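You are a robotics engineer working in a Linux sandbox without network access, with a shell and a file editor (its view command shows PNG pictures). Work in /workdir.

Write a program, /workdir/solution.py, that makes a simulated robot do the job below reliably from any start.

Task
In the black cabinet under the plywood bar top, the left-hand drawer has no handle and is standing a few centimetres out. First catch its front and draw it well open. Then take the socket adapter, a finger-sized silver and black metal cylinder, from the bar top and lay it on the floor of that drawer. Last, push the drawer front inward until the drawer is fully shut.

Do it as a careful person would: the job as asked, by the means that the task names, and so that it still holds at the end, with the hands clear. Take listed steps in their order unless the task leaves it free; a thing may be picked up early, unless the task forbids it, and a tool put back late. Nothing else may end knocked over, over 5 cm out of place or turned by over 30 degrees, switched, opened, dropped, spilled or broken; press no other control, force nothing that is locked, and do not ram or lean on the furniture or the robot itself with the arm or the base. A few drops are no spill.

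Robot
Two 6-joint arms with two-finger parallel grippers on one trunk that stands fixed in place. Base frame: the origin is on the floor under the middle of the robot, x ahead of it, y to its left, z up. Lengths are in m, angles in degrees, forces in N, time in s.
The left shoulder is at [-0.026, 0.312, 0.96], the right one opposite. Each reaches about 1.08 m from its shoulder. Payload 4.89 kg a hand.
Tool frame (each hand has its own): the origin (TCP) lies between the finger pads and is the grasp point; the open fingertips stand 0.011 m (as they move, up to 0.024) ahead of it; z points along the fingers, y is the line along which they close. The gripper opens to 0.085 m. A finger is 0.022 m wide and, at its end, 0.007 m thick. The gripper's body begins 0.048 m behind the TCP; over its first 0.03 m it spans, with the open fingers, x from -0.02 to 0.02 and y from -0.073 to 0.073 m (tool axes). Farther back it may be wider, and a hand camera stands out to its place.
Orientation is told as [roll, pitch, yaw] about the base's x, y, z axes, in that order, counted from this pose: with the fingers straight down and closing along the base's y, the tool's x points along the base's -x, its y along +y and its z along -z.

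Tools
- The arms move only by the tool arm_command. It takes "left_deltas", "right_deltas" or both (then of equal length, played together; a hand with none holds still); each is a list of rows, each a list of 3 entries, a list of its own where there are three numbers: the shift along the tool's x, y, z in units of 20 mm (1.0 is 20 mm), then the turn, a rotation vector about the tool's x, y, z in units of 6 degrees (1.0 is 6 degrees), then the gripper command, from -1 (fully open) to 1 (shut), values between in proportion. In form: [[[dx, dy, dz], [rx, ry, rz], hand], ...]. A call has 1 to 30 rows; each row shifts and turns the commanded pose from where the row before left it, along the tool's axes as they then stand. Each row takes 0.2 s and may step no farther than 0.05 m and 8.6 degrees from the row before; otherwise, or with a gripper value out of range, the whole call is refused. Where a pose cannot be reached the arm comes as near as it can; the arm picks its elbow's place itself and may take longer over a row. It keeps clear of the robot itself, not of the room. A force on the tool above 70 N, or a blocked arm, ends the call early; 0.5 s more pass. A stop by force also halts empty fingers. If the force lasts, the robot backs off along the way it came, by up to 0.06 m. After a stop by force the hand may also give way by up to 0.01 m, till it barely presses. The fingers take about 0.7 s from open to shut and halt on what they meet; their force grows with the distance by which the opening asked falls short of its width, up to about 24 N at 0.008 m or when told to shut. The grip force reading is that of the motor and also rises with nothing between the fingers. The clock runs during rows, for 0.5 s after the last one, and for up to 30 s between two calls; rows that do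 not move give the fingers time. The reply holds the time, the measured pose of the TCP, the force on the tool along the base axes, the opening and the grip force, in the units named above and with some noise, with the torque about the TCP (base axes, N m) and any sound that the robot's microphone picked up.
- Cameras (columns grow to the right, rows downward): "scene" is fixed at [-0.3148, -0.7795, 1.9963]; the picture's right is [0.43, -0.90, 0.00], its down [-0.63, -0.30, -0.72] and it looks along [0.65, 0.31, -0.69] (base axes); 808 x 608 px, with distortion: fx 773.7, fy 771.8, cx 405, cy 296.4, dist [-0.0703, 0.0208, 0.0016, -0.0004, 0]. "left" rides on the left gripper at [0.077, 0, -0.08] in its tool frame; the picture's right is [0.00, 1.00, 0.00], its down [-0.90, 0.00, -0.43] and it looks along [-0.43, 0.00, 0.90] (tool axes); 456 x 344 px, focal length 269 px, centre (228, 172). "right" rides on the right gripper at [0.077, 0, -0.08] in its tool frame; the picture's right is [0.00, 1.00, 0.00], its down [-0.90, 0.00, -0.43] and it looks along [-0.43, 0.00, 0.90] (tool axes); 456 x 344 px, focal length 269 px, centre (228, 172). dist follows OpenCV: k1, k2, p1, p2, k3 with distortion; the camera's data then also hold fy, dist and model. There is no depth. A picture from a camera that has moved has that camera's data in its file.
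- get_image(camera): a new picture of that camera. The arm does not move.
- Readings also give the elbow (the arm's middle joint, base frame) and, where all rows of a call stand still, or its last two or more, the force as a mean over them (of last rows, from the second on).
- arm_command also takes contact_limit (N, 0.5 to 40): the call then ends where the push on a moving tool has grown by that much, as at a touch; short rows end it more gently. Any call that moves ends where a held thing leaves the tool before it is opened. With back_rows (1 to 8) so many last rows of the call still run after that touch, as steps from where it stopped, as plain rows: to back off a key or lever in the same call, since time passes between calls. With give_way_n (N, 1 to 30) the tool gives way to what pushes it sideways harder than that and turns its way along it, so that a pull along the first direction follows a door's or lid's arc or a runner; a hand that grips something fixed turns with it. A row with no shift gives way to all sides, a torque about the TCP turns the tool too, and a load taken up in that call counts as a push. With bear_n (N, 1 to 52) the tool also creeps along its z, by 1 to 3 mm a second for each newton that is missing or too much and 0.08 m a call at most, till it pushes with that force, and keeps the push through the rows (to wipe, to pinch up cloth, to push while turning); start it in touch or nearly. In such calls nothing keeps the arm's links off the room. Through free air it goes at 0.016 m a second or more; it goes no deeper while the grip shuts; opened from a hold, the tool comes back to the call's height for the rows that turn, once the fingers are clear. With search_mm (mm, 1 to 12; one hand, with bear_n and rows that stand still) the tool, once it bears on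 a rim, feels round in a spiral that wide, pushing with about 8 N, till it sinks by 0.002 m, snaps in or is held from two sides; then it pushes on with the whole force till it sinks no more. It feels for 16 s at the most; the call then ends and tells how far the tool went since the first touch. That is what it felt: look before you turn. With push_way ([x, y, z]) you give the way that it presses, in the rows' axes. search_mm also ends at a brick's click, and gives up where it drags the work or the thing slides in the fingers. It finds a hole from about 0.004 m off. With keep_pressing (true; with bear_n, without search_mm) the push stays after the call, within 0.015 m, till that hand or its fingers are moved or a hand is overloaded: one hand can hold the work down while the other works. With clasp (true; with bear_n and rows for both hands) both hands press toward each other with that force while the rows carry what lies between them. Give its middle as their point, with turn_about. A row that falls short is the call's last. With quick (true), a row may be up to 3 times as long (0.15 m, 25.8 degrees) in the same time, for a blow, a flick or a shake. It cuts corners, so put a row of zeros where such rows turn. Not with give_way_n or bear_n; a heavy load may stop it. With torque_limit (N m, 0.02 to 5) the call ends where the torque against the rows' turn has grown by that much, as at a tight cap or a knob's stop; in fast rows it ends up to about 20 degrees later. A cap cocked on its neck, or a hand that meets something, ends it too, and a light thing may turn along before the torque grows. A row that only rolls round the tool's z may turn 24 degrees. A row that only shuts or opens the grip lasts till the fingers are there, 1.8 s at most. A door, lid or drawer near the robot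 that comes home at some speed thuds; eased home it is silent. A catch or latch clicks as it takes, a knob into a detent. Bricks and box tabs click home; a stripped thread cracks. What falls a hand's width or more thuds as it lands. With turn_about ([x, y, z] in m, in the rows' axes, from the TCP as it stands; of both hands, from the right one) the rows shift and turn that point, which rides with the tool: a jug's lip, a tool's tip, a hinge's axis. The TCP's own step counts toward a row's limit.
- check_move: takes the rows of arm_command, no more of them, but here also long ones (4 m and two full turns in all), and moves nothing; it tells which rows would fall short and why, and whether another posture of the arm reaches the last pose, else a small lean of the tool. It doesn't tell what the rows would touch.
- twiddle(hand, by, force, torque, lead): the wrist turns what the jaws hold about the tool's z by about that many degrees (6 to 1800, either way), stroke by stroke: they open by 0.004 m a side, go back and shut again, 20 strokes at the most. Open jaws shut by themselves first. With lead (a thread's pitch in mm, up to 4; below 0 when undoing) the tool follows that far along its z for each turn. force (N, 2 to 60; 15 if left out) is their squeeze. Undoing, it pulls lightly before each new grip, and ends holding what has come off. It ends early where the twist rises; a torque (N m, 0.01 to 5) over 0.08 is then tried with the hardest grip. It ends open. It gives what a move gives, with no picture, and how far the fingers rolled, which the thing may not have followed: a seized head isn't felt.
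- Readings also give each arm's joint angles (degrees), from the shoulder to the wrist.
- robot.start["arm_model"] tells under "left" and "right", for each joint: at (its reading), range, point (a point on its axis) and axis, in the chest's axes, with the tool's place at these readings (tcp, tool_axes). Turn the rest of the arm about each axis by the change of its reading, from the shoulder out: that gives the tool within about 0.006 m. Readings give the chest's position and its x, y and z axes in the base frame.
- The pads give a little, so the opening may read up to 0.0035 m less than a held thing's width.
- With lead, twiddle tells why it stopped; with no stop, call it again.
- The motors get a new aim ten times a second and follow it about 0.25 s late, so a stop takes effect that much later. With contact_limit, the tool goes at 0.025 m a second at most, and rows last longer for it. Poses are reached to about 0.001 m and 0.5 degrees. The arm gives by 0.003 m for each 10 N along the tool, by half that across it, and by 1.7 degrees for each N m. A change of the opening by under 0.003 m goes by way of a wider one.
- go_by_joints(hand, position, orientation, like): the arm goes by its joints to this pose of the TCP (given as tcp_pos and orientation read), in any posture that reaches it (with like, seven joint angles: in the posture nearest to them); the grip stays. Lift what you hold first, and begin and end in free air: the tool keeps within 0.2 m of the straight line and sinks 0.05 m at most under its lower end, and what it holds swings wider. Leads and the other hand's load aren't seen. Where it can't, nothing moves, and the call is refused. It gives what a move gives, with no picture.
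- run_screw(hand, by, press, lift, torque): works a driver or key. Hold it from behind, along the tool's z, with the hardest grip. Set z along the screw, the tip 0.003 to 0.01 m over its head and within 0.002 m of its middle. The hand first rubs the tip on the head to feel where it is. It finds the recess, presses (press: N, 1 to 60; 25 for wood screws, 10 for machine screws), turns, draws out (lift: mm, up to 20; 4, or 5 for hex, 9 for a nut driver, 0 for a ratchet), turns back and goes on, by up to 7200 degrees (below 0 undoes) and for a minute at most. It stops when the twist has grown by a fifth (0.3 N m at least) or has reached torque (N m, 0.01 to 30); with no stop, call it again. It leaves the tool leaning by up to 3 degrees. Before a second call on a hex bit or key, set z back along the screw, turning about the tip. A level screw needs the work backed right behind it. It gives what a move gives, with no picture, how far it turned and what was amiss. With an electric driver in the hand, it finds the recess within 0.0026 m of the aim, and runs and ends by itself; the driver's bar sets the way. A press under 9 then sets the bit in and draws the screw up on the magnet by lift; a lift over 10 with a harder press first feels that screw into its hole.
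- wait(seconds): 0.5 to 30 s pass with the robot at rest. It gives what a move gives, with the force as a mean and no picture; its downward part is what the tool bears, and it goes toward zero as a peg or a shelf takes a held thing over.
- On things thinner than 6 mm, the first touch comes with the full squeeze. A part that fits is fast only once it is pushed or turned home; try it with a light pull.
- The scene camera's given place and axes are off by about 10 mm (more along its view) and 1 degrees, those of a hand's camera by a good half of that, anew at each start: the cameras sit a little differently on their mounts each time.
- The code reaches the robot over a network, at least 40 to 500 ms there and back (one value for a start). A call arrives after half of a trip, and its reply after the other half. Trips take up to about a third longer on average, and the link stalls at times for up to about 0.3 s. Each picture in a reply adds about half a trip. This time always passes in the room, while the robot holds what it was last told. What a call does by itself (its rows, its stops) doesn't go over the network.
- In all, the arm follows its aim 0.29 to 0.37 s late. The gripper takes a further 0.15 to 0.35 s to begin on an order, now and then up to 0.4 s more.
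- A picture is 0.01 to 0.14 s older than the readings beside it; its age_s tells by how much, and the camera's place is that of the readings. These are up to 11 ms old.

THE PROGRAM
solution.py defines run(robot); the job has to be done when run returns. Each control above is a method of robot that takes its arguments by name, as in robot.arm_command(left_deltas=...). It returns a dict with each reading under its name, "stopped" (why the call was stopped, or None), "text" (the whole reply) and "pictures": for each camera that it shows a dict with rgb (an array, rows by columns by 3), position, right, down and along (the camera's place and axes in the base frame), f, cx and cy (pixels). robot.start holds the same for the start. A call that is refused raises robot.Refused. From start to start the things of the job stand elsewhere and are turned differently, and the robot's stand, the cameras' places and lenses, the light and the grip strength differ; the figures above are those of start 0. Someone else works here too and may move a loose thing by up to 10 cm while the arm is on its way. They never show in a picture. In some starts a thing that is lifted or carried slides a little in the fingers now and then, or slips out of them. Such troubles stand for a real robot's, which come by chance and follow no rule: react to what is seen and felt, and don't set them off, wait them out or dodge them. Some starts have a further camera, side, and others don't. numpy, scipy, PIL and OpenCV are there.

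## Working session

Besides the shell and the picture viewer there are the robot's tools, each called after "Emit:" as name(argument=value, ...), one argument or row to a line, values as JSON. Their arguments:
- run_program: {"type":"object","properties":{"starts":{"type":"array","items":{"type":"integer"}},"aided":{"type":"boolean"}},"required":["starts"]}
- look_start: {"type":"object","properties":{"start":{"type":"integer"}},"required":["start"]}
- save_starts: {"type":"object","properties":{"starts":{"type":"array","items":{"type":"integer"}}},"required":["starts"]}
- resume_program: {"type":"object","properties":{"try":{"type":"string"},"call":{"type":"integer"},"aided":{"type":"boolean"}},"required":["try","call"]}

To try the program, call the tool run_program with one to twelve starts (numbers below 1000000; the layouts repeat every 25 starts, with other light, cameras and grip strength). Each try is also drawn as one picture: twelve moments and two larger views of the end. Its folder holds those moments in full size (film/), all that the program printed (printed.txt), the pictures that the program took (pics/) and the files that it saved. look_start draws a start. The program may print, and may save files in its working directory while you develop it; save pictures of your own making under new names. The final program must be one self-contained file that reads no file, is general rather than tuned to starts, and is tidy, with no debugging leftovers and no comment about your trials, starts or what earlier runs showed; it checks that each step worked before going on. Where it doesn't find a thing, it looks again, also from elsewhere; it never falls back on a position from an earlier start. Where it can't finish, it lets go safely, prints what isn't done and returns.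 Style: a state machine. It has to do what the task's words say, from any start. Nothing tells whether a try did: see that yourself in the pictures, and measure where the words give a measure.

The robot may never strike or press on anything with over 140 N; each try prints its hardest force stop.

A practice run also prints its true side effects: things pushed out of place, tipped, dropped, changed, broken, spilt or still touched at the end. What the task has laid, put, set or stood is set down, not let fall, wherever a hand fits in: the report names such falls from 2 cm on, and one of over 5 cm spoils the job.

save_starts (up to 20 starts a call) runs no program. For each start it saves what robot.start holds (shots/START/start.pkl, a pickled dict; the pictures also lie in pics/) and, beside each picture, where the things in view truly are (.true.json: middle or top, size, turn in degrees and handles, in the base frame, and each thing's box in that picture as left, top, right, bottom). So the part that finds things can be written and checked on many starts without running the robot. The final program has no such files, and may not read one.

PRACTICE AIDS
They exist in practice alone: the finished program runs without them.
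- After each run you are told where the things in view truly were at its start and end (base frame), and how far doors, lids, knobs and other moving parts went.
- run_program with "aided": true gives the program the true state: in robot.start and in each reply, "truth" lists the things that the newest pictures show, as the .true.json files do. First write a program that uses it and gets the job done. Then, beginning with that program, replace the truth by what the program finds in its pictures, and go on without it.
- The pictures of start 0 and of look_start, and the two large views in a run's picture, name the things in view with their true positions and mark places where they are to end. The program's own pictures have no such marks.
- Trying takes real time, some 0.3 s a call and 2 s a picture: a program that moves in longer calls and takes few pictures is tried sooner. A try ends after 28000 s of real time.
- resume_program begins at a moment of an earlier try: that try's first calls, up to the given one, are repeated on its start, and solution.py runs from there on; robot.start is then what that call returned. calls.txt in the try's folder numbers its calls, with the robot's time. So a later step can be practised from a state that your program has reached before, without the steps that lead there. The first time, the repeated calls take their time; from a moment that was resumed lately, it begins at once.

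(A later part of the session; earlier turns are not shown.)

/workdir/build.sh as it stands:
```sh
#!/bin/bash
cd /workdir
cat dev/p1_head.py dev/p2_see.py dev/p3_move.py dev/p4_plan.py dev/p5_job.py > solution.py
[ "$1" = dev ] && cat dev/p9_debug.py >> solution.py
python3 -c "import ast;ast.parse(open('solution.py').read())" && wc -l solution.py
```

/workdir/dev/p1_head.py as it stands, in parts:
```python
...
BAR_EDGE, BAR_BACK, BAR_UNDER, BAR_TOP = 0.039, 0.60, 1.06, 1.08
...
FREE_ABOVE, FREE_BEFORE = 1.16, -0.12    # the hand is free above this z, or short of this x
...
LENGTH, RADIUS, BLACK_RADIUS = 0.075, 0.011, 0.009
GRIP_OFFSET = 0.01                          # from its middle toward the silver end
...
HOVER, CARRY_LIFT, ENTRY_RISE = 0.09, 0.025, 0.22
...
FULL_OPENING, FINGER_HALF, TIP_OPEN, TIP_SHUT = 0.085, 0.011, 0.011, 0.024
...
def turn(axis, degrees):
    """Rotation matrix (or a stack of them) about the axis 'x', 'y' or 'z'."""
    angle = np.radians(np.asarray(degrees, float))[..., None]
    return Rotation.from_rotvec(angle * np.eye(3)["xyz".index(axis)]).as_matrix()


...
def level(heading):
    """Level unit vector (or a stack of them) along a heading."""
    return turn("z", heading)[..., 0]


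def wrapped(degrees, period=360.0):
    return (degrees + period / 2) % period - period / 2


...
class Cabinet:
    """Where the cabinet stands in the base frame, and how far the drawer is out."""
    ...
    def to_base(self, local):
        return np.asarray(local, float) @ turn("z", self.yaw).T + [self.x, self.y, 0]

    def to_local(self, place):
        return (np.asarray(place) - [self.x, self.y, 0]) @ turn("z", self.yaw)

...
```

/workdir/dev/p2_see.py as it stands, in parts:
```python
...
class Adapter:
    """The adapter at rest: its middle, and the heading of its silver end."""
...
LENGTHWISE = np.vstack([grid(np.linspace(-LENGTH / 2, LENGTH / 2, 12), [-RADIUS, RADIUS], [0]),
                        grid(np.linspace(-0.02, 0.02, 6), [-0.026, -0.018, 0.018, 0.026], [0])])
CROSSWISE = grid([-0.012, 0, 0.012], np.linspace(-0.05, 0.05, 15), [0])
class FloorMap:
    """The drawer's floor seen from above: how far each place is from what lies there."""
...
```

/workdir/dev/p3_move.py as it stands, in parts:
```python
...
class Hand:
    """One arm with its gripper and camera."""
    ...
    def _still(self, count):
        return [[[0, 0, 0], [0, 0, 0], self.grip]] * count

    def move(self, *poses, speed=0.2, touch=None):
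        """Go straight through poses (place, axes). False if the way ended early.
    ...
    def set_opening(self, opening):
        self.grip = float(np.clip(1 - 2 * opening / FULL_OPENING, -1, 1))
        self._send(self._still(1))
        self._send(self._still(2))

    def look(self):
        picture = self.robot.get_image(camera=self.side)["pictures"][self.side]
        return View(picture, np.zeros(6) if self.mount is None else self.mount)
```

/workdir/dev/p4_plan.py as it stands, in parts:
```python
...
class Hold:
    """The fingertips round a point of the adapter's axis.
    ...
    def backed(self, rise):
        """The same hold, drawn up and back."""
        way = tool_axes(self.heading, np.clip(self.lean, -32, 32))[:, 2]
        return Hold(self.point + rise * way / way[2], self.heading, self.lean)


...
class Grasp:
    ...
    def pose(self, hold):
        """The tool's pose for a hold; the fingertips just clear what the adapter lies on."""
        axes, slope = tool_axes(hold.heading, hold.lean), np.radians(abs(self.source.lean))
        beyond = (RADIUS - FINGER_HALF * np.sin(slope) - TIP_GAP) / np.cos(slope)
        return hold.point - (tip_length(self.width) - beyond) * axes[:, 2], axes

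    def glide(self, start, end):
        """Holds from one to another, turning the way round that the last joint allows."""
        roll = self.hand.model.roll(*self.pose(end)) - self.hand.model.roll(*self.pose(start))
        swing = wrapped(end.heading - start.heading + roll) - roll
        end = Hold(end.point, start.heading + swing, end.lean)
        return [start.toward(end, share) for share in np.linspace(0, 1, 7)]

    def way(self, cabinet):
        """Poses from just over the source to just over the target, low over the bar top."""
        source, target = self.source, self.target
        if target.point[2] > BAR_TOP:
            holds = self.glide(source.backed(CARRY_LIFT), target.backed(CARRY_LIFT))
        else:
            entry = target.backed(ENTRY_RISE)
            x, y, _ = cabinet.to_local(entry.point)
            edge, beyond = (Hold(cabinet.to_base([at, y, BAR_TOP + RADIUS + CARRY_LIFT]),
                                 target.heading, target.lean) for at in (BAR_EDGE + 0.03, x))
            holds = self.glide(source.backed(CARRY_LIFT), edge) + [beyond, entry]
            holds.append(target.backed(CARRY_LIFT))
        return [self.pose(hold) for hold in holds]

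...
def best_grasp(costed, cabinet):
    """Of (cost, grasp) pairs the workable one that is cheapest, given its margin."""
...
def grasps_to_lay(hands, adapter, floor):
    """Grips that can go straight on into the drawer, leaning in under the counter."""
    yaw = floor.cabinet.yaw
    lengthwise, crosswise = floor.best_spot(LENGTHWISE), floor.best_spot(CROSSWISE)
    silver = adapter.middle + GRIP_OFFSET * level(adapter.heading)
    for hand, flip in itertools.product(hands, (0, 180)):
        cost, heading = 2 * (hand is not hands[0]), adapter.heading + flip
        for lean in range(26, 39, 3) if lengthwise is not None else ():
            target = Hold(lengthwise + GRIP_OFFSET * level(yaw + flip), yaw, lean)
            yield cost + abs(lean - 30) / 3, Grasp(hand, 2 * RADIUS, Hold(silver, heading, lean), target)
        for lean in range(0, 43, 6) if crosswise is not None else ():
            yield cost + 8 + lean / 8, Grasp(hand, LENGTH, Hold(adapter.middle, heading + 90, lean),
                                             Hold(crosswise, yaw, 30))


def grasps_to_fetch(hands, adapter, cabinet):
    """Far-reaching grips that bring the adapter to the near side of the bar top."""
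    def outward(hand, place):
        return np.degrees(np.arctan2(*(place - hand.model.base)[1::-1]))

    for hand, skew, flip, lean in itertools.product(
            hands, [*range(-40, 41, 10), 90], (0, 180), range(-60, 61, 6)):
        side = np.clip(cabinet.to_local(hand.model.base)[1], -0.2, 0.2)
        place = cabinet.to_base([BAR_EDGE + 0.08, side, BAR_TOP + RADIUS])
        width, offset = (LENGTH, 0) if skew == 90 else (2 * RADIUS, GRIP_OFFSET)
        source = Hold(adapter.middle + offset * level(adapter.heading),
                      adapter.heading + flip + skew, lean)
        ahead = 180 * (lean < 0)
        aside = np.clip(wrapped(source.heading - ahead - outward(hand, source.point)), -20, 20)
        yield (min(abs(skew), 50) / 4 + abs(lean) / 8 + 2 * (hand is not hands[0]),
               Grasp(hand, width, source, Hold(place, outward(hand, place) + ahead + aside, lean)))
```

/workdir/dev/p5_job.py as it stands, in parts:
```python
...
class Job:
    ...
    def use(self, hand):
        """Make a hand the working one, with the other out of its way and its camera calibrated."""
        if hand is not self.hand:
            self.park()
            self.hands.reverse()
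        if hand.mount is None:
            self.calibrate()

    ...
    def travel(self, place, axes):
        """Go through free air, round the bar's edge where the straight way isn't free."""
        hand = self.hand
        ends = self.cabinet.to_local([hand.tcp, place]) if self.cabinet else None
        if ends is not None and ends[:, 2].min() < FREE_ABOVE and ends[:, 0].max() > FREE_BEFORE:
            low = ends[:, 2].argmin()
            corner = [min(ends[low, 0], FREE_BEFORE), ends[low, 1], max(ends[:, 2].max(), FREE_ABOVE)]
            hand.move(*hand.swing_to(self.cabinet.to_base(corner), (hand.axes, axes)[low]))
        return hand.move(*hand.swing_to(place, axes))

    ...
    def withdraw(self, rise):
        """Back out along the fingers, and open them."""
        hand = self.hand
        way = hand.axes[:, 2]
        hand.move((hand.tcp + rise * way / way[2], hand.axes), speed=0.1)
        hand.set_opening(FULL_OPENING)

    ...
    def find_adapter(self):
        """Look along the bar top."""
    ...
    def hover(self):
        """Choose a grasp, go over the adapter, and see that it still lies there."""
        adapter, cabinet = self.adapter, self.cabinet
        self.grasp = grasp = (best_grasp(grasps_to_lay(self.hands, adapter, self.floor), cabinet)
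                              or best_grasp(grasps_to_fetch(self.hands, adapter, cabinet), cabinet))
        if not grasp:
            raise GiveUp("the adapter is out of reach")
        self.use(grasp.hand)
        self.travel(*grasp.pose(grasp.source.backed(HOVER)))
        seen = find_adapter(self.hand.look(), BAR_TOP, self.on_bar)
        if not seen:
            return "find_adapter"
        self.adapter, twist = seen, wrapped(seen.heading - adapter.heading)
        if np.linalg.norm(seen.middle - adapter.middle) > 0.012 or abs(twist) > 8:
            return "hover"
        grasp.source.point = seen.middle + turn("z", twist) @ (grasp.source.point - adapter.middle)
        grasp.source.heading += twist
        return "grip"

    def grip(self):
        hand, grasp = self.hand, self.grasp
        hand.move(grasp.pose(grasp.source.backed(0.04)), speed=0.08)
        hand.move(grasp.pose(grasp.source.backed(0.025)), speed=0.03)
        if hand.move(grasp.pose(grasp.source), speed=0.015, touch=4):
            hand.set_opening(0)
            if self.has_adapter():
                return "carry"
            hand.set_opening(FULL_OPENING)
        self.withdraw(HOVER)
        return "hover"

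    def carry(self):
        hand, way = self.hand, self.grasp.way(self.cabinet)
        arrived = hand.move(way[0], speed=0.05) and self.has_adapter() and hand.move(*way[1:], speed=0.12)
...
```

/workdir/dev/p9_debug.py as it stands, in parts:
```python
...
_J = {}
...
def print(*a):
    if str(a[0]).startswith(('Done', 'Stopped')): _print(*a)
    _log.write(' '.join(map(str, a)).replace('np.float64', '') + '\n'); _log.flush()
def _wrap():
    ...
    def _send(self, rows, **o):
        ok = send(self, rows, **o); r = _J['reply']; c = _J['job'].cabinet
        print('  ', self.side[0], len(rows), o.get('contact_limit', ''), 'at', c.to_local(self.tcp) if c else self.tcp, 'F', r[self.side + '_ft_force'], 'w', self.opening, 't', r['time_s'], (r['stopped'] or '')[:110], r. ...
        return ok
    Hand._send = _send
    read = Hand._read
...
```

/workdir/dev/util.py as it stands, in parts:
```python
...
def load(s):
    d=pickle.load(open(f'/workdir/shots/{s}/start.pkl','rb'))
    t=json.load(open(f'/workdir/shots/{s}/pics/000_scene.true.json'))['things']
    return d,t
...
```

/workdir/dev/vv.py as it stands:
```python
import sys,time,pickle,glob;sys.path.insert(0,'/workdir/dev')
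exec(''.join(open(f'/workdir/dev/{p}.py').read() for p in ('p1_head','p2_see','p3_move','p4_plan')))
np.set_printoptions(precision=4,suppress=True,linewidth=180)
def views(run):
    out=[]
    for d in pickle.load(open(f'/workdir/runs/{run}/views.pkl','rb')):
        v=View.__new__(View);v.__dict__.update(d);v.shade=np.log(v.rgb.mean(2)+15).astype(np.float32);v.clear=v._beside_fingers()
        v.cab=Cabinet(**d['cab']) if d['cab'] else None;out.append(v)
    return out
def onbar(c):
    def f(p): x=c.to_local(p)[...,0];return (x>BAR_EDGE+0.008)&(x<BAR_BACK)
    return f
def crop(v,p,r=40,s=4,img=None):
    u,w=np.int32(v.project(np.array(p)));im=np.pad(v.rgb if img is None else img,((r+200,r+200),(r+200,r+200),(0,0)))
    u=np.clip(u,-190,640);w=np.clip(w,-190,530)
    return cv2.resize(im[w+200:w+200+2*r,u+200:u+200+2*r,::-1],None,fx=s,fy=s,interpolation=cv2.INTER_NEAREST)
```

```bash
cd /workdir && python3 - <<'EOF'
s=open('dev/p3_move.py').read()
s=s.replace("""        self.grip = float(np.clip(1 - 2 * opening / FULL_OPENING, -1, 1))
        self._send(self._still(1))
        self._send(self._still(2))
""","""        grip = float(np.clip(1 - 2 * opening / FULL_OPENING, -1, 1))
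        if grip != self.grip:
            self.grip = grip
            self._send(self._still(3))
""")
open('dev/p3_move.py','w').write(s)

s=open('dev/p4_plan.py').read()
s=s.replace("""            x, y, _ = cabinet.to_local(entry.point)
            edge, beyond = (Hold(cabinet.to_base([at, y, BAR_TOP + RADIUS + CARRY_LIFT]),
                                 target.heading, target.lean) for at in (BAR_EDGE + 0.03, x))
            holds = self.glide(source.backed(CARRY_LIFT), edge) + [beyond, entry]
            holds.append(target.backed(CARRY_LIFT))
""","""            height = BAR_TOP + RADIUS + CARRY_LIFT
            crossing = np.clip(cabinet.to_local(source.point)[1], -0.09, 0.09)
            edge = replace(target, point=cabinet.to_base([BAR_EDGE + 0.02, crossing, height]))
            beyond = replace(target, point=np.r_[entry.point[:2], height])
            holds = self.glide(source.backed(CARRY_LIFT), edge)
            holds += [beyond, entry, target.backed(CARRY_LIFT)]
""")
s=s.replace("""    lengthwise, crosswise = floor.best_spot(LENGTHWISE), floor.best_spot(CROSSWISE)
""","")
s=s.replace("""        cost, heading = 2 * (hand is not hands[0]), adapter.heading + flip
""","""        cost, heading = 2 * (hand is not hands[0]), adapter.heading + flip
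        lengthwise = floor.best_spot(LENGTHWISE, hand.model.hand)
        crosswise = floor.best_spot(CROSSWISE, hand.model.hand)
""")
s=s.replace("BAR_EDGE + 0.08, side","BAR_EDGE + 0.07, side").replace("[1], -0.2, 0.2)","[1], -0.25, 0.25)")
open('dev/p4_plan.py','w').write(s)

s=open('dev/p5_job.py').read()
s=s.replace("ends[low, 1], max(ends[:, 2].max(), FREE_ABOVE)]","ends[low, 1], FREE_ABOVE]")
i=s.index("        self.use(grasp.hand)\n");j=s.index("        if hand.move(grasp.pose(grasp.source), speed=0.015")
s=s[:i]+'''        self.use(grasp.hand)
        self.travel(*grasp.pose(grasp.source.backed(HOVER)))
        return self.take_aim() or "grip"

    def take_aim(self):
        """Correct the grasp by a new picture. Gives a state to go back to if that won't do."""
        before, source = self.adapter, self.grasp.source
        seen = find_adapter(self.hand.look(), BAR_TOP, self.on_bar)
        if not seen:
            return "find_adapter"
        self.adapter, twist = seen, wrapped(seen.heading - before.heading)
        if np.linalg.norm(seen.middle - before.middle) > 0.012 or abs(twist) > 8:
            return "hover"
        source.point = seen.middle + turn("z", twist) @ (source.point - before.middle)
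        source.heading += twist
        return None

    def grip(self):
        hand, grasp = self.hand, self.grasp
        hand.move(grasp.pose(grasp.source.backed(0.04)), speed=0.08)
        again = self.take_aim()
        if again:
            self.withdraw(HOVER - 0.04)
            return again
        hand.move(grasp.pose(grasp.source.backed(0.025)), speed=0.03)
'''+s[j:]
open('dev/p5_job.py','w').write(s)

s=open('dev/p9_debug.py').read()
s=s.replace("        return ok\n","        if _J['job'].holding and len(rows) > 3: self.look()\n        return ok\n")
open('dev/p9_debug.py','w').write(s)
EOF
cat > dev/t8.py <<'EOF'
exec(open('dev/vv.py').read())
from util import load
from multiprocessing import Pool
class R: pass
V=views('008_start18');F0=FloorMap(V[4],V[4].cab)
SP={(len(f),s):F0.cabinet.to_local(F0.best_spot(f,s)) for f in (LENGTHWISE,CROSSWISE) for s in (1,-1)};print(SP)
class Fl:
    def best_spot(s,fp,side): return s.cabinet.to_base(SP[len(fp),side])
r=R();r.start=load(1)[0]
def one(k):
    g=np.random.default_rng(k)
    T=Cabinet(g.choice([.67,.72,.77,.82,.87,.92]),g.uniform(-.25,.25),0,0.35)
    hands=[Hand(r,'left'),Hand(r,'right')]
    if T.y<0: hands=hands[::-1]
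    while 1:
        ad=Adapter(T.to_base([g.uniform(.09,.42),g.uniform(-.38,.3),1.091]),g.uniform(-180,180))
        d=min(np.hypot(*(ad.middle-h.model.base)[:2]) for h in hands)
        if d<1.08: break
    fl=Fl();fl.cabinet=T;a=ad;seq=[]
    for n in range(3):
        G=best_grasp(grasps_to_lay(hands,a,fl),T)
        if G: seq.append('lay');break
        G=best_grasp(grasps_to_fetch(hands,a,T),T)
        if not G: seq.append('none');break
        seq.append('fetch');tw=G.target.heading-G.source.heading
        sk=0 if G.width==LENGTH else wrapped(G.source.heading-a.heading,180)
        hd=a.heading+tw+sk;a=Adapter(G.target.point-(0 if G.width==LENGTH else GRIP_OFFSET)*level(hd),hd)
    return T.x,round(T.y,2),round(d,3),T.to_local(ad.middle)[:2].round(2),round(ad.heading),tuple(seq)
with Pool(8) as p: res=p.map(one,range(400))
for lo,hi in ((0,.95),(.95,1.0),(1.0,1.03),(1.03,1.06),(1.06,1.1)): print(lo,hi,Counter(x[-1] for x in res if lo<=x[2]<hi))
for x in res:
    if x[-1][-1]!='lay' and x[2]<1.04: print(*x)
EOF
nproc; time python3 dev/t8.py; ./build.sh dev
```

```text
2
{(48, 1): array([-0.033,  0.065,  0.733]), (48, -1): array([-0.037, -0.067,  0.733]), (45, 1): array([-0.041,  0.059,  0.733]), (45, -1): array([-0.045, -0.067,  0.733])}
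0 0.95 Counter({('lay',): 138})
0.95 1.0 Counter({('lay',): 66, ('fetch', 'lay'): 19, ('fetch', 'fetch', 'fetch'): 4, ('fetch', 'fetch', 'lay'): 1})
1.0 1.03 Counter({('fetch', 'lay'): 38, ('lay',): 21, ('fetch', 'fetch', 'fetch'): 2, ('none',): 2, ('fetch', 'fetch', 'lay'): 1})
1.03 1.06 Counter({('fetch', 'lay'): 47, ('none',): 16, ('fetch', 'fetch', 'fetch'): 5, ('fetch', 'fetch', 'lay'): 1})
1.06 1.1 Counter({('none',): 28, ('fetch', 'lay'): 7, ('fetch', 'fetch', 'fetch'): 4})
0.92 0.04 1.006 [ 0.14 -0.35] -96 ('fetch', 'fetch', 'fetch')
0.92 0.03 0.978 [ 0.11 -0.3 ] -57 ('fetch', 'fetch', 'fetch')
0.92 -0.25 1.035 [ 0.17 -0.3 ] 78 ('none',)
0.72 0.01 1.029 [0.31 0.08] 23 ('none',)
0.92 0.13 1.027 [0.16 0.15] 77 ('none',)
0.92 0.14 0.99 [ 0.09 -0.29] 127 ('fetch', 'fetch', 'fetch')
0.87 0.16 0.995 [ 0.16 -0.34] -82 ('fetch', 'fetch', 'fetch')
0.92 0.12 0.987 [ 0.1  -0.31] -53 ('fetch', 'fetch', 'fetch')
0.82 -0.02 1.037 [ 0.26 -0.19] 90 ('none',)
0.87 -0.21 1.037 [0.16 0.16] 117 ('fetch', 'fetch', 'fetch')
0.87 -0.16 1.014 [0.15 0.27] 124 ('fetch', 'fetch', 'fetch')
987 solution.py
real	1m47.477s
user	3m31.037s
sys	0m0.312s
```

Emit:
run_program(
  starts=[1,2,4,7,9,10,11,12,13,14,15,18],
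)

```text
start 1: the program ran to its end; ended at 130 s after 48 calls; force stops 0; side effects: none; picture: runs/009_start1/film.png
truly, at the start (base frame, m): far black cabinet left drawer middle [0.877, 0.084, 0.749], slid to 0.06 (shut 0.0, open 0.36); socket adapter middle [0.965, 0.087, 1.091], turned 85.0 degrees
truly, at the end (base frame, m): far black cabinet left drawer middle [0.937, 0.084, 0.749], slid to -0.0 (shut 0.0, open 0.36); socket adapter middle [1.076, 0.148, 0.732], turned 90.0 degrees
truly, parts that move: far black cabinet left drawer slides from 0 (shut) to 360 (open) mm: 60 at the start, -0 to 345.6 on the way, -0 at the end; bar clamp release button slides from 0 (shut) to 4 (open) mm: -0 at the start, -0 to -0 on the way, -0 at the end; bar clamp jaw slides from -80 (shut) to 100 (open) mm: 0 at the start, 0 to 0 on the way, 0 at the end; far black cabinet left door turns from 0 (shut) to 105 (open) degrees: 0 at the start, 0 to 0 on the way, 0 at the end
Done: the adapter lies in the drawer, and the drawer is shut.

start 2: the program ran to its end; ended at 152 s after 57 calls; force stops 0; side effects: none; picture: runs/009_start2/film.png
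truly, at the start (base frame, m): far black cabinet left drawer middle [0.827, 0.134, 0.749], slid to 0.06 (shut 0.0, open 0.36); socket adapter middle [0.881, 0.021, 1.091], turned 75.0 degrees
truly, at the end (base frame, m): far black cabinet left drawer middle [0.887, 0.134, 0.749], slid to -0.0 (shut 0.0, open 0.36); socket adapter middle [1.029, 0.061, 0.732], turned -1.0 degrees
truly, parts that move: far black cabinet left drawer slides from 0 (shut) to 360 (open) mm: 60 at the start, -0 to 352.1 on the way, -0 at the end; bar clamp release button slides from 0 (shut) to 4 (open) mm: -0 at the start, -0 to -0 on the way, -0 at the end; bar clamp jaw slides from -80 (shut) to 100 (open) mm: 0 at the start, 0 to 0 on the way, 0 at the end; bar clamp trigger slides from 0 (shut) to 10 (open) mm: -0 at the start, -0 to -0 on the way, -0 at the end; far black cabinet right drawer slides from 0 (shut) to 360 (open) mm: 0 at the start, 0 to 0 on the way, 0 at the end; far black cabinet left door turns from 0 (shut) to 105 (open) degrees: 0 at the start, 0 to 0 on the way, 0 at the end
Done: the adapter lies in the drawer, and the drawer is shut.

start 4: the program ran to its end; ended at 316 s after 176 calls; force stops 0; side effects: socket driver is still touched; picture: runs/009_start4/film.png
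truly, at the start (base frame, m): far black cabinet left drawer middle [0.977, 0.134, 0.749], slid to 0.06 (shut 0.0, open 0.36); socket adapter middle [0.99, 0.035, 1.091], turned 33.0 degrees; far black cabinet left drawer floor top [1.007, 0.132, 0.722], turned -90.0 degrees
truly, at the end (base frame, m): far black cabinet left drawer middle [0.687, 0.134, 0.749], slid to 0.3493 (shut 0.0, open 0.36); socket adapter middle [0.984, -0.111, 1.09], turned 10.0 degrees; far black cabinet left drawer floor top [0.718, 0.132, 0.722], turned -90.0 degrees; bar clamp middle [0.989, -0.075, 0.927], turned -176.0 degrees; bar clamp jaw middle [1.017, -0.057, 0.927], slid to 0.0 (shut -0.08, open 0.1); bar clamp trigger middle [0.996, -0.002, 0.927], slid to -0.0 (shut 0.0, open 0.01); bar clamp trigger middle [1.073, -0.167, 0.927], slid to -0.0 (shut 0.0, open 0.01); bar clamp middle [1.071, -0.24, 0.927], turned -172.0 degrees; bar clamp jaw middle [1.098, -0.22, 0.927], slid to 0.0 (shut -0.08, open 0.1); bar clamp trigger middle [0.998, 0.076, 0.927], slid to -0.0 (shut 0.0, open 0.01); long drill bit middle [0.971, -0.331, 0.917], turned -172.0 degrees; bar clamp jaw middle [0.978, 0.132, 0.927], slid to 0.0 (shut -0.08, open 0.1); bar clamp release button middle [0.948, 0.157, 0.927], slid to -0.0 (shut 0.0, open 0.004); bar clamp middle [1.006, 0.149, 0.927], turned 3.0 degrees; far black cabinet right drawer middle [1.037, -0.304, 0.749], slid to 0.0 (shut 0.0, open 0.36)
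truly, parts that move: far black cabinet left drawer slides from 0 (shut) to 360 (open) mm: 60 at the start, 60 to 349.3 on the way, 349.3 at the end; bar clamp release button slides from 0 (shut) to 4 (open) mm: -0 at the start, -0 to -0 on the way, -0 at the end; bar clamp jaw slides from -80 (shut) to 100 (open) mm: 0 at the start, 0 to 0 on the way, 0 at the end; bar clamp trigger slides from 0 (shut) to 10 (open) mm: -0 at the start, -0 to -0 on the way, -0 at the end; far black cabinet right drawer slides from 0 (shut) to 360 (open) mm: 0 at the start, 0 to 0 on the way, 0 at the end
Stopped: step 'carry' did not succeed. Not done: lay the adapter in it, push the drawer shut.

start 7: the program ran to its end; ended at 146 s after 49 calls; force stops 0; side effects: none; picture: runs/009_start7/film.png
truly, at the start (base frame, m): far black cabinet left drawer middle [0.827, 0.084, 0.749], slid to 0.06 (shut 0.0, open 0.36); socket adapter middle [1.003, 0.164, 1.091], turned -179.0 degrees; far black cabinet left drawer floor top [0.857, 0.082, 0.722], turned -90.0 degrees
truly, at the end (base frame, m): far black cabinet left drawer middle [0.887, 0.084, 0.749], slid to -0.0 (shut 0.0, open 0.36); socket adapter middle [1.032, 0.142, 0.732], turned 179.0 degrees
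truly, parts that move: far black cabinet left drawer slides from 0 (shut) to 360 (open) mm: 60 at the start, -0 to 350.4 on the way, -0 at the end; bar clamp release button slides from 0 (shut) to 4 (open) mm: -0 at the start, -0 to -0 on the way, -0 at the end; bar clamp jaw slides from -80 (shut) to 100 (open) mm: 0 at the start, 0 to 0 on the way, 0 at the end; bar clamp trigger slides from 0 (shut) to 10 (open) mm: -0 at the start, -0 to -0 on the way, -0 at the end; far black cabinet left door turns from 0 (shut) to 105 (open) degrees: 0 at the start, 0 to 0 on the way, 0 at the end
Done: the adapter lies in the drawer, and the drawer is shut.

start 9: the program ran to its end; ended at 138 s after 48 calls; force stops 0; side effects: none; picture: runs/009_start9/film.png
truly, at the start (base frame, m): far black cabinet left drawer middle [0.827, 0.084, 0.749], slid to 0.06 (shut 0.0, open 0.36); socket adapter middle [1.035, 0.255, 1.091], turned 66.0 degrees; far black cabinet left drawer floor top [0.857, 0.082, 0.722], turned -90.0 degrees
truly, at the end (base frame, m): far black cabinet left drawer middle [0.887, 0.084, 0.749], slid to -0.0 (shut 0.0, open 0.36); socket adapter middle [1.03, 0.146, 0.732], turned 90.0 degrees
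truly, parts that move: far black cabinet left drawer slides from 0 (shut) to 360 (open) mm: 60 at the start, -0 to 347.8 on the way, -0 at the end; bar clamp jaw slides from -80 (shut) to 100 (open) mm: 0 at the start, 0 to 0 on the way, 0 at the end; bar clamp trigger slides from 0 (shut) to 10 (open) mm: -0 at the start, -0 to -0 on the way, -0 at the end; bar clamp release button slides from 0 (shut) to 4 (open) mm: -0 at the start, -0 to -0 on the way, -0 at the end; far black cabinet left door turns from 0 (shut) to 105 (open) degrees: 0 at the start, 0 to 0 on the way, 0 at the end
Done: the adapter lies in the drawer, and the drawer is shut.

start 10: the program ran to its end; ended at 283 s after 161 calls; force stops 0; side effects: none; picture: runs/009_start10/film.png
truly, at the start (base frame, m): far black cabinet left drawer middle [0.877, 0.184, 0.749], slid to 0.06 (shut 0.0, open 0.36); socket adapter middle [1.031, 0.176, 1.091], turned 173.0 degrees; far black cabinet left drawer floor top [0.907, 0.182, 0.722], turned -90.0 degrees
truly, at the end (base frame, m): far black cabinet left drawer middle [0.584, 0.184, 0.749], slid to 0.3524 (shut 0.0, open 0.36); socket adapter middle [0.732, 0.245, 0.732], turned -180.0 degrees; far black cabinet left drawer floor top [0.615, 0.182, 0.722], turned -90.0 degrees; drawer pull middle [0.548, 0.263, 0.727], turned -91.0 degrees; drawer pull middle [0.625, 0.262, 0.727], turned -88.0 degrees; drawer pull middle [0.685, 0.26, 0.727], turned -88.0 degrees; drawer pull middle [0.551, 0.113, 0.727], turned -89.0 degrees; drawer pull middle [0.623, 0.109, 0.727], turned -88.0 degrees; bar clamp release button middle [0.848, 0.293, 0.927], slid to -0.0 (shut 0.0, open 0.004); drawer pull middle [0.68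, 0.106, 0.727], turned -92.0 degrees; bar clamp middle [0.89, 0.062, 0.927], turned -176.0 degrees; bar clamp jaw middle [0.878, 0.268, 0.927], slid to 0.0 (shut -0.08, open 0.1); bar clamp trigger middle [0.898, 0.212, 0.927], slid to -0.0 (shut 0.0, open 0.01); bar clamp trigger middle [0.896, 0.134, 0.927], slid to -0.0 (shut 0.0, open 0.01); bar clamp jaw middle [0.917, 0.079, 0.927], slid to 0.0 (shut -0.08, open 0.1); bar clamp middle [0.906, 0.285, 0.927], turned 3.0 degrees
truly, parts that move: far black cabinet left drawer slides from 0 (shut) to 360 (open) mm: 60 at the start, 60 to 352.4 on the way, 352.4 at the end; bar clamp release button slides from 0 (shut) to 4 (open) mm: -0 at the start, -0 to -0 on the way, -0 at the end; bar clamp jaw slides from -80 (shut) to 100 (open) mm: 0 at the start, 0 to 0 on the way, 0 at the end; bar clamp trigger slides from 0 (shut) to 10 (open) mm: -0 at the start, -0 to -0 on the way, -0 at the end; far black cabinet left door turns from 0 (shut) to 105 (open) degrees: 0 at the start, 0 to 0 on the way, 0 at the end
Stopped: step 'check_drawer' did not succeed. Not done: lay the adapter in it, push the drawer shut.

start 11: the program ran to its end; ended at 205 s after 78 calls; force stops 0; side effects: none; picture: runs/009_start11/film.png
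truly, at the start (base frame, m): far black cabinet left drawer middle [0.827, 0.184, 0.749], slid to 0.06 (shut 0.0, open 0.36); socket adapter middle [0.812, 0.073, 1.091], turned -58.0 degrees; far black cabinet left drawer floor top [0.857, 0.182, 0.722], turned -90.0 degrees
truly, at the end (base frame, m): far black cabinet left drawer middle [0.887, 0.184, 0.749], slid to -0.0 (shut 0.0, open 0.36); socket adapter middle [1.033, 0.248, 0.732], turned 0.0 degrees; drawer pull middle [0.786, 0.26, 0.727], turned -88.0 degrees; drawer pull middle [0.794, 0.107, 0.727], turned -90.0 degrees; bar clamp middle [0.994, 0.095, 0.927], turned -176.0 degrees; drawer pull middle [0.85, 0.263, 0.727], turned -91.0 degrees; drawer pull middle [0.853, 0.113, 0.727], turned -89.0 degrees; bar clamp release button middle [0.952, 0.327, 0.927], slid to -0.0 (shut 0.0, open 0.004); drawer pull middle [0.925, 0.109, 0.727], turned -88.0 degrees; bar clamp jaw middle [0.982, 0.302, 0.927], slid to 0.0 (shut -0.08, open 0.1); drawer pull middle [0.928, 0.261, 0.727], turned -88.0 degrees; bar clamp trigger middle [1.0, 0.168, 0.927], slid to -0.0 (shut 0.0, open 0.01); bar clamp trigger middle [1.002, 0.246, 0.927], slid to -0.0 (shut 0.0, open 0.01)
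truly, parts that move: far black cabinet left drawer slides from 0 (shut) to 360 (open) mm: 60 at the start, -0 to 343.1 on the way, -0 at the end; bar clamp release button slides from 0 (shut) to 4 (open) mm: -0 at the start, -0 to -0 on the way, -0 at the end; bar clamp jaw slides from -80 (shut) to 100 (open) mm: 0 at the start, 0 to 0 on the way, 0 at the end; bar clamp trigger slides from 0 (shut) to 10 (open) mm: -0 at the start, -0 to -0 on the way, -0 at the end; far black cabinet left door turns from 0 (shut) to 105 (open) degrees: 0 at the start, 0 to 0 on the way, 0 at the end
Stopped: step 'push_shut' did not succeed. Not done: push the drawer shut.

start 12: the program ran to its end; ended at 142 s after 51 calls; force stops 0; side effects: none; picture: runs/009_start12/film.png
truly, at the start (base frame, m): far black cabinet left drawer middle [0.877, -0.066, 0.749], slid to 0.06 (shut 0.0, open 0.36); socket adapter middle [0.97, 0.027, 1.091], turned 75.0 degrees
truly, at the end (base frame, m): far black cabinet left drawer middle [0.937, -0.066, 0.749], slid to -0.0 (shut 0.0, open 0.36); socket adapter middle [1.077, -0.002, 0.732], turned 89.0 degrees
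truly, parts that move: far black cabinet left drawer slides from 0 (shut) to 360 (open) mm: 60 at the start, -0 to 348.4 on the way, -0 at the end; bar clamp release button slides from 0 (shut) to 4 (open) mm: -0 at the start, -0 to -0 on the way, -0 at the end; bar clamp jaw slides from -80 (shut) to 100 (open) mm: 0 at the start, 0 to 0 on the way, 0 at the end; bar clamp trigger slides from 0 (shut) to 10 (open) mm: -0 at the start, -0 to -0 on the way, -0 at the end; far black cabinet left door turns from 0 (shut) to 105 (open) degrees: 0 at the start, 0 to 0 on the way, 0 at the end
Done: the adapter lies in the drawer, and the drawer is shut.

start 13: the program ran to its end; ended at 157 s after 64 calls; force stops 0; side effects: none; picture: runs/009_start13/film.png
truly, at the start (base frame, m): far black cabinet left drawer middle [0.877, 0.134, 0.749], slid to 0.06 (shut 0.0, open 0.36); socket adapter middle [0.998, 0.143, 1.091], turned 165.0 degrees; far black cabinet left drawer floor top [0.907, 0.132, 0.722], turned -90.0 degrees
truly, at the end (base frame, m): far black cabinet left drawer middle [0.937, 0.134, 0.749], slid to -0.0 (shut 0.0, open 0.36); socket adapter middle [1.086, 0.198, 0.732], turned 180.0 degrees
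truly, parts that move: far black cabinet left drawer slides from 0 (shut) to 360 (open) mm: 60 at the start, -0 to 348.5 on the way, -0 at the end; bar clamp jaw slides from -80 (shut) to 100 (open) mm: 0 at the start, 0 to 0 on the way, 0 at the end; bar clamp trigger slides from 0 (shut) to 10 (open) mm: -0 at the start, -0 to -0 on the way, -0 at the end; far black cabinet left door turns from 0 (shut) to 105 (open) degrees: 0 at the start, 0 to 0 on the way, 0 at the end
Done: the adapter lies in the drawer, and the drawer is shut.

start 14: the program ran to its end; ended at 280 s after 105 calls; force stops 0; side effects: none; picture: runs/009_start14/film.png
truly, at the start (base frame, m): far black cabinet left drawer middle [0.827, -0.016, 0.749], slid to 0.06 (shut 0.0, open 0.36); socket adapter middle [0.984, -0.175, 1.091], turned -105.0 degrees; far black cabinet left drawer floor top [0.857, -0.018, 0.722], turned -90.0 degrees
truly, at the end (base frame, m): far black cabinet left drawer middle [0.887, -0.016, 0.749], slid to -0.0 (shut 0.0, open 0.36); socket adapter middle [1.026, -0.086, 0.732], turned 178.0 degrees; bar clamp release button middle [0.798, 0.058, 0.927], slid to -0.0 (shut 0.0, open 0.004); bar clamp middle [0.839, -0.173, 0.927], turned -176.0 degrees; bar clamp jaw middle [0.828, 0.033, 0.927], slid to 0.0 (shut -0.08, open 0.1); bar clamp trigger middle [0.848, -0.023, 0.927], slid to -0.0 (shut 0.0, open 0.01); bar clamp trigger middle [0.846, -0.101, 0.927], slid to -0.0 (shut 0.0, open 0.01); bar clamp jaw middle [0.867, -0.156, 0.927], slid to 0.0 (shut -0.08, open 0.1); drawer pull middle [0.853, -0.087, 0.727], turned -89.0 degrees; drawer pull middle [0.85, 0.063, 0.727], turned -91.0 degrees; bar clamp middle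 [0.856, 0.05, 0.927], turned 3.0 degrees; bar clamp middle [0.921, -0.338, 0.927], turned -172.0 degrees; drawer pull middle [0.925, -0.091, 0.727], turned -88.0 degrees; drawer pull middle [0.928, 0.061, 0.727], turned -88.0 degrees; bar clamp trigger middle [0.923, -0.266, 0.927], slid to -0.0 (shut 0.0, open 0.01)
truly, parts that move: far black cabinet left drawer slides from 0 (shut) to 360 (open) mm: 60 at the start, -0 to 357.3 on the way, -0 at the end; bar clamp jaw slides from -80 (shut) to 100 (open) mm: 0 at the start, 0 to 0 on the way, 0 at the end; bar clamp trigger slides from 0 (shut) to 10 (open) mm: -0 at the start, -0 to -0 on the way, -0 at the end; bar clamp release button slides from 0 (shut) to 4 (open) mm: -0 at the start, -0 to -0 on the way, -0 at the end
Stopped: step 'push_shut' did not succeed. Not done: push the drawer shut.

start 15: the program ran to its end; ended at 119 s after 47 calls; force stops 0; side effects: none; picture: runs/009_start15/film.png
truly, at the start (base frame, m): far black cabinet left drawer middle [0.827, -0.216, 0.749], slid to 0.06 (shut 0.0, open 0.36); socket adapter middle [0.99, -0.118, 1.091], turned 32.0 degrees; far black cabinet left drawer floor top [0.857, -0.217, 0.722], turned -90.0 degrees
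truly, at the end (base frame, m): far black cabinet left drawer middle [0.567, -0.216, 0.749], slid to 0.3195 (shut 0.0, open 0.36); socket adapter middle [0.99, -0.118, 1.091], turned 32.0 degrees; far black cabinet left drawer floor top [0.597, -0.217, 0.722], turned -90.0 degrees; bar clamp release button middle [0.798, -0.24, 0.927], slid to -0.0 (shut 0.0, open 0.004)
truly, parts that move: far black cabinet left drawer slides from 0 (shut) to 360 (open) mm: 60 at the start, 60 to 319.5 on the way, 319.5 at the end; bar clamp trigger slides from 0 (shut) to 10 (open) mm: -0 at the start, -0 to -0 on the way, -0 at the end; bar clamp release button slides from 0 (shut) to 4 (open) mm: -0 at the start, -0 to -0 on the way, -0 at the end; bar clamp jaw slides from -80 (shut) to 100 (open) mm: 0 at the start, 0 to 0 on the way, 0 at the end; far black cabinet left door turns from 0 (shut) to 105 (open) degrees: 0 at the start, 0 to 0 on the way, 0 at the end
Stopped: step 'draw_open' did not succeed. Not done: draw the drawer open, lay the adapter in it, push the drawer shut.

start 18: the program ran to its end; ended at 173 s after 65 calls; force stops 0; side effects: none; picture: runs/009_start18/film.png
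truly, at the start (base frame, m): far black cabinet left drawer middle [0.927, 0.134, 0.749], slid to 0.06 (shut 0.0, open 0.36); socket adapter middle [1.03, 0.154, 1.091], turned -133.0 degrees; far black cabinet left drawer floor top [0.957, 0.132, 0.722], turned -90.0 degrees
truly, at the end (base frame, m): far black cabinet left drawer middle [0.987, 0.134, 0.749], slid to -0.0 (shut 0.0, open 0.36); socket adapter middle [1.135, 0.198, 0.732], turned -90.0 degrees
truly, parts that move: far black cabinet left drawer slides from 0 (shut) to 360 (open) mm: 60 at the start, -0 to 351.3 on the way, -0 at the end; bar clamp release button slides from 0 (shut) to 4 (open) mm: -0 at the start, -0 to -0 on the way, -0 at the end; bar clamp jaw slides from -80 (shut) to 100 (open) mm: 0 at the start, 0 to 0 on the way, 0 at the end; bar clamp trigger slides from 0 (shut) to 10 (open) mm: -0 at the start, -0 to -0 on the way, -0 at the end; far black cabinet left door turns from 0 (shut) to 105 (open) degrees: 0 at the start, 0 to 0 on the way, 0 at the end
Done: the adapter lies in the drawer, and the drawer is shut.
```

```bash
cd /workdir && f(){ cut -c1-260 | sed 's/array//g; s/stopped in row/STOP/; s/the force on the tool changed by as much as was asked.*/touch/' | grep -v "^   view"; }; echo "### 15"; head -42 runs/009_start15/log.txt | f; echo "### 11"; sed -n '/== push_shut/,$p' runs/009_start11/log.txt | head -24| f; grep -n "Cabinet" runs/009_start11/log.txt | head -8 | f; echo "### 14";  grep -n "Cabinet\|measure_op\|fit_mount" runs/009_start14/log.txt | f; sed -n '/== push_shut/,$p' runs/009_start14/log.txt | head -12| f
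```

```text
### 15
== find_cabinet
    guess_cabinet Cabinet(x=(0.7150000000000003), y=(-0.20000000000000007), yaw=(0.0), opening=0.0) 2.0s
    Cabinet(x=(0.7150000000000003), y=(-0.20000000000000007), yaw=(0.0), opening=0.0)
== measure_cabinet
   l 14  at [-0.4135  0.6997  1.2994] F [-0.2, -0.9, -0.2] w 0.085 t 5.6   
   r 8  at [-0.0595 -0.2019  1.2005] F [0.4, -0.6, 0.2] w 0.0853 t 7.9   
    fit_mount [ 0.0046  0.0052  0.0113 -0.005   0.     -0.0035] 0.6s
   r 12  at [-0.3221  0.0534  1.2201] F [0.3, -0.4, -0.4] w 0.0853 t 11.8   
    guess_cabinet Cabinet(x=(0.7195790882471094), y=(-0.21795856431317234), yaw=(-3.0), opening=0.0) 2.3s
    refine_cabinet Cabinet(x=(0.7224067113085868), y=(-0.21192663079751795), yaw=(0.47999999999999865), opening=0.0) 0.1s
   r 9  at [-0.1368 -0.      1.0524] F [-0.3, -0.2, -0.5] w 0.0853 t 16.9   
    refine_cabinet Cabinet(x=(0.7210733780564847), y=(-0.21192616537639353), yaw=(0.37999999999999795), opening=0.0) 0.2s
    measure_opening 0.06252243925457329 0.1s
    Cabinet(x=(0.7210733780564847), y=(-0.21192616537639353), yaw=(0.37999999999999795), opening=(0.06252243925457329))
== draw_open
   r 14  at [-0.1687 -0.0013  0.9606] F [0.1, -0.9, 0.4] w 0.0853 t 20.9   
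   r 7  at [-0.1162  0.0008  0.8756] F [-0.4, -0.3, -0.8] w 0.0853 t 23.0   
   r 4 4 at [-0.092  -0.0003  0.8329] F [0.3, 0.4, 0.2] w 0.0853 t 26.1   
   r 10 15 at [-0.3609  0.0003  0.833 ] F [3.5, -1.6, 2.5] w 0.0853 t 37.6   ["right hand out of reach, approached as far as the arm can: row 8 (row 8: the arm would meet the robot's body; short by 0.031 m and 0.0 degrees)"]
   r 4  at [-0.3532 -0.0002  0.832 ] F [-0.2, -0.2, -0.2] w 0.0853 t 39.2   
   r 10  at [-0.4276 -0.0005  0.9631] F [-0.7, 0.4, -0.1] w 0.0853 t 41.9   
== check_open
   r 14  at [-0.2931 -0.0026  1.17  ] F [0.2, 1.8, 0.0] w 0.0853 t 45.5   
    measure_opening 0.3206110980306306 0.1s
    Cabinet(x=(0.7210733780564847), y=(-0.21192616537639353), yaw=(0.37999999999999795), opening=(0.3206110980306306))
== draw_open
   r 14  at [-0.4275  0.0009  0.9625] F [-1.2, -0.1, -0.1] w 0.0853 t 49.3   
   r 8  at [-0.3728  0.0023  0.876 ] F [0.6, -1.0, 0.5] w 0.0853 t 51.6   
   r 4 4 at [-0.3497 -0.0007  0.8313] F [0.2, 0.0, 0.0] w 0.0853 t 54.8   
   r 4 15 at [-0.3606 -0.0001  0.832 ] F [4.0, -0.2, 0.8] w 0.0853 t 56.1   ["right hand out of reach, approached as far as the arm can: row 1 (row 1: the arm would meet the robot's body; short by 0.009 m and 0.0 degrees)"]
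   r 4  at [-0.353  -0.0007  0.8321] F [0.3, 0.4, 0.0] w 0.0853 t 57.6   
   r 10  at [-0.4289 -0.0014  0.9607] F [0.4, -0.1, -0.6] w 0.0853 t 60.4   
== check_open
   r 14  at [-0.2939  0.0015  1.1695] F [-0.2, 0.0, 0.3] w 0.0853 t 63.9   
    measure_opening 0.321044645303541 0.1s
    Cabinet(x=(0.7210733780564847), y=(-0.21192616537639353), yaw=(0.37999999999999795), opening=(0.321044645303541))
== draw_open
### 11
== push_shut
   l 8  at [-0.403   0.001   0.9697] F [0.4, 0.3, 0.4] w 0.0847 t 98.0   
   l 3  at [-0.4029  0.0011  0.9694] F [0.8, 0.2, -0.4] w 0.0001 t 100.5   
   l 6  at [-0.4012 -0.0023  0.8911] F [-0.9, -0.5, -0.1] w 0.0001 t 102.4   
   l 4 5 at [-0.4004  0.0011  0.8402] F [-0.1, -0.6, -0.2] w 0.0001 t 105.6   
   l 12 15 at [-0.0589  0.0016  0.8423] F [-2.9, -1.4, 1.8] w 0.0001 t 120.5   
   l 25 10 at [-0.0481  0.0007  0.841 ] F [-0.5, 0.4, -0.8] w 0.0001 t 123.9 STOP 13 (left hand): touch
   l 6  at [-0.0778  0.0013  0.8408] F [0.9, -0.4, -0.4] w 0.0001 t 125.9   
   l 10  at [-0.1598  0.0002  0.97  ] F [0.2, 0.7, 0.1] w 0.0001 t 128.7   
   l 3  at [-0.1597  0.0001  0.9703] F [-0.5, 0.2, -0.2] w 0.0851 t 131.1   
    Cabinet(x=(0.7242261133809882), y=(0.18650329999387608), yaw=(0.40000000000000036), opening=0.006575579716232369)
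== push_shut
   l 7  at [-0.1226  0.0006  1.1596] F [-0.4, 0.3, 0.2] w 0.0851 t 133.3   
   l 7  at [-0.0943 -0.0002  0.9702] F [-0.8, -0.4, 0.3] w 0.0851 t 135.5   
   l 3  at [-0.0944 -0.0002  0.9703] F [-0.7, -0.4, 0.0] w 0.0003 t 137.9   
   l 7  at [-0.0677 -0.0011  0.89  ] F [-0.2, 0.3, -0.4] w 0.0003 t 140.1   
   l 4 5 at [-0.0691  0.0002  0.8391] F [-0.6, 0.4, -1.0] w 0.0003 t 143.3   
   l 4 15 at [-0.0559 -0.0006  0.8411] F [-0.3, 0.6, -1.0] w 0.0003 t 145.7   
   l 23 10 at [-0.0481 -0.0002  0.8401] F [-0.8, 0.4, 0.4] w 0.0003 t 148.8 STOP 12 (left hand): touch
   l 6  at [-0.0772 -0.0003  0.8413] F [-0.2, 0.1, -0.4] w 0.0003 t 150.8   
   l 10  at [-0.1606 -0.0019  0.9704] F [0.6, 0.5, -1.1] w 0.0003 t 153.6   
   l 3  at [-0.1604 -0.0019  0.9703] F [0.6, 0.3, 0.2] w 0.085 t 155.8   
    Cabinet(x=(0.7242261133809882), y=(0.18650329999387608), yaw=(0.40000000000000036), opening=0.006575579716232369)
== push_shut
2:    guess_cabinet Cabinet(x=(0.722719245621686), y=(0.15804079222789777), yaw=(3.0), opening=0.0) 1.3s
3:    Cabinet(x=(0.722719245621686), y=(0.15804079222789777), yaw=(3.0), opening=0.0)
11:    guess_cabinet Cabinet(x=(0.722719245621686), y=(0.15804079222789777), yaw=(3.0), opening=0.0) 2.1s
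12:    refine_cabinet Cabinet(x=(0.7255594350170297), y=(0.18650888503114996), yaw=(0.24000000000000044), opening=0.0) 0.1s
15:    refine_cabinet Cabinet(x=(0.7242261133809882), y=(0.18650329999387608), yaw=(0.40000000000000036), opening=0.0) 0.2s
17:    Cabinet(x=(0.7242261133809882), y=(0.18650329999387608), yaw=(0.40000000000000036), opening=(0.06410834191910336))
29:    Cabinet(x=(0.7242261133809882), y=(0.18650329999387608), yaw=(0.40000000000000036), opening=(0.3478810131187462))
75:    Cabinet(x=(0.7242261133809882), y=(0.18650329999387608), yaw=(0.40000000000000036), opening=0.006575579716232369)
### 14
2:    guess_cabinet Cabinet(x=(0.7450257225170167), y=(-0.019017696705901792), yaw=(-3.0), opening=0.0) 1.2s
3:    Cabinet(x=(0.7450257225170167), y=(-0.019017696705901792), yaw=(-3.0), opening=0.0)
8:    fit_mount [-0.0012  0.0039 -0.0009 -0.0017  0.002   0.005 ] 0.5s
11:    guess_cabinet Cabinet(x=(0.7450257225170167), y=(-0.019017696705901792), yaw=(-3.0), opening=0.0) 2.1s
12:    refine_cabinet Cabinet(x=(0.7098167736441986), y=(-0.020540476606334526), yaw=(-0.4600000000000013), opening=0.0) 0.1s
15:    refine_cabinet Cabinet(x=(0.7099979672413793), y=(-0.019576828384638312), yaw=(-0.8400000000000013), opening=0.0) 0.1s
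16:    measure_opening 0.05702573185719656 0.0s
17:    Cabinet(x=(0.7099979672413793), y=(-0.019576828384638312), yaw=(-0.8400000000000013), opening=(0.05702573185719656))
28:    measure_opening 0.3556241818978009 0.1s
29:    Cabinet(x=(0.7099979672413793), y=(-0.019576828384638312), yaw=(-0.8400000000000013), opening=(0.3556241818978009))
120:    Cabinet(x=(0.7099979672413793), y=(-0.019576828384638312), yaw=(-0.8400000000000013), opening=0.0)
132:    Cabinet(x=(0.7099979672413793), y=(-0.019576828384638312), yaw=(-0.8400000000000013), opening=0.0)
144:    Cabinet(x=(0.7099979672413793), y=(-0.019576828384638312), yaw=(-0.8400000000000013), opening=0.0)
156:    Cabinet(x=(0.7099979672413793), y=(-0.019576828384638312), yaw=(-0.8400000000000013), opening=0.0)
== push_shut
   r 8  at [-0.4073 -0.001   0.9749] F [0.3, -0.5, -0.3] w 0.0853 t 154.7   
   r 3  at [-0.4072 -0.001   0.9749] F [-0.5, -0.3, -0.2] w 0.0001 t 157.3   
   r 7  at [-0.4116  0.0008  0.8907] F [-0.2, -0.6, 0.2] w 0.0001 t 159.7   
   r 4 5 at [-0.4078  0.0022  0.8401] F [0.0, 0.1, 0.0] w 0.0001 t 163.2   
   r 12 15 at [-0.0574 -0.0019  0.8368] F [-3.5, 1.8, -0.7] w 0.0001 t 178.7   
   r 24 10 at [-0.0336 -0.0007  0.8391] F [-10.1, -1.0, -0.4] w 0.0001 t 184.5   ['heard: thud']
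   r 5  at [-0.0611 -0.002   0.8412] F [0.2, -0.1, -0.5] w 0.0001 t 186.5   
   r 10  at [-0.1426 -0.0018  0.9719] F [0.3, -0.5, -0.6] w 0.0001 t 189.5   
   r 3  at [-0.1425 -0.0018  0.9718] F [-0.7, 0.1, 0.3] w 0.0851 t 192.1   
    Cabinet(x=(0.7099979672413793), y=(-0.019576828384638312), yaw=(-0.8400000000000013), opening=0.0)
== push_shut
```

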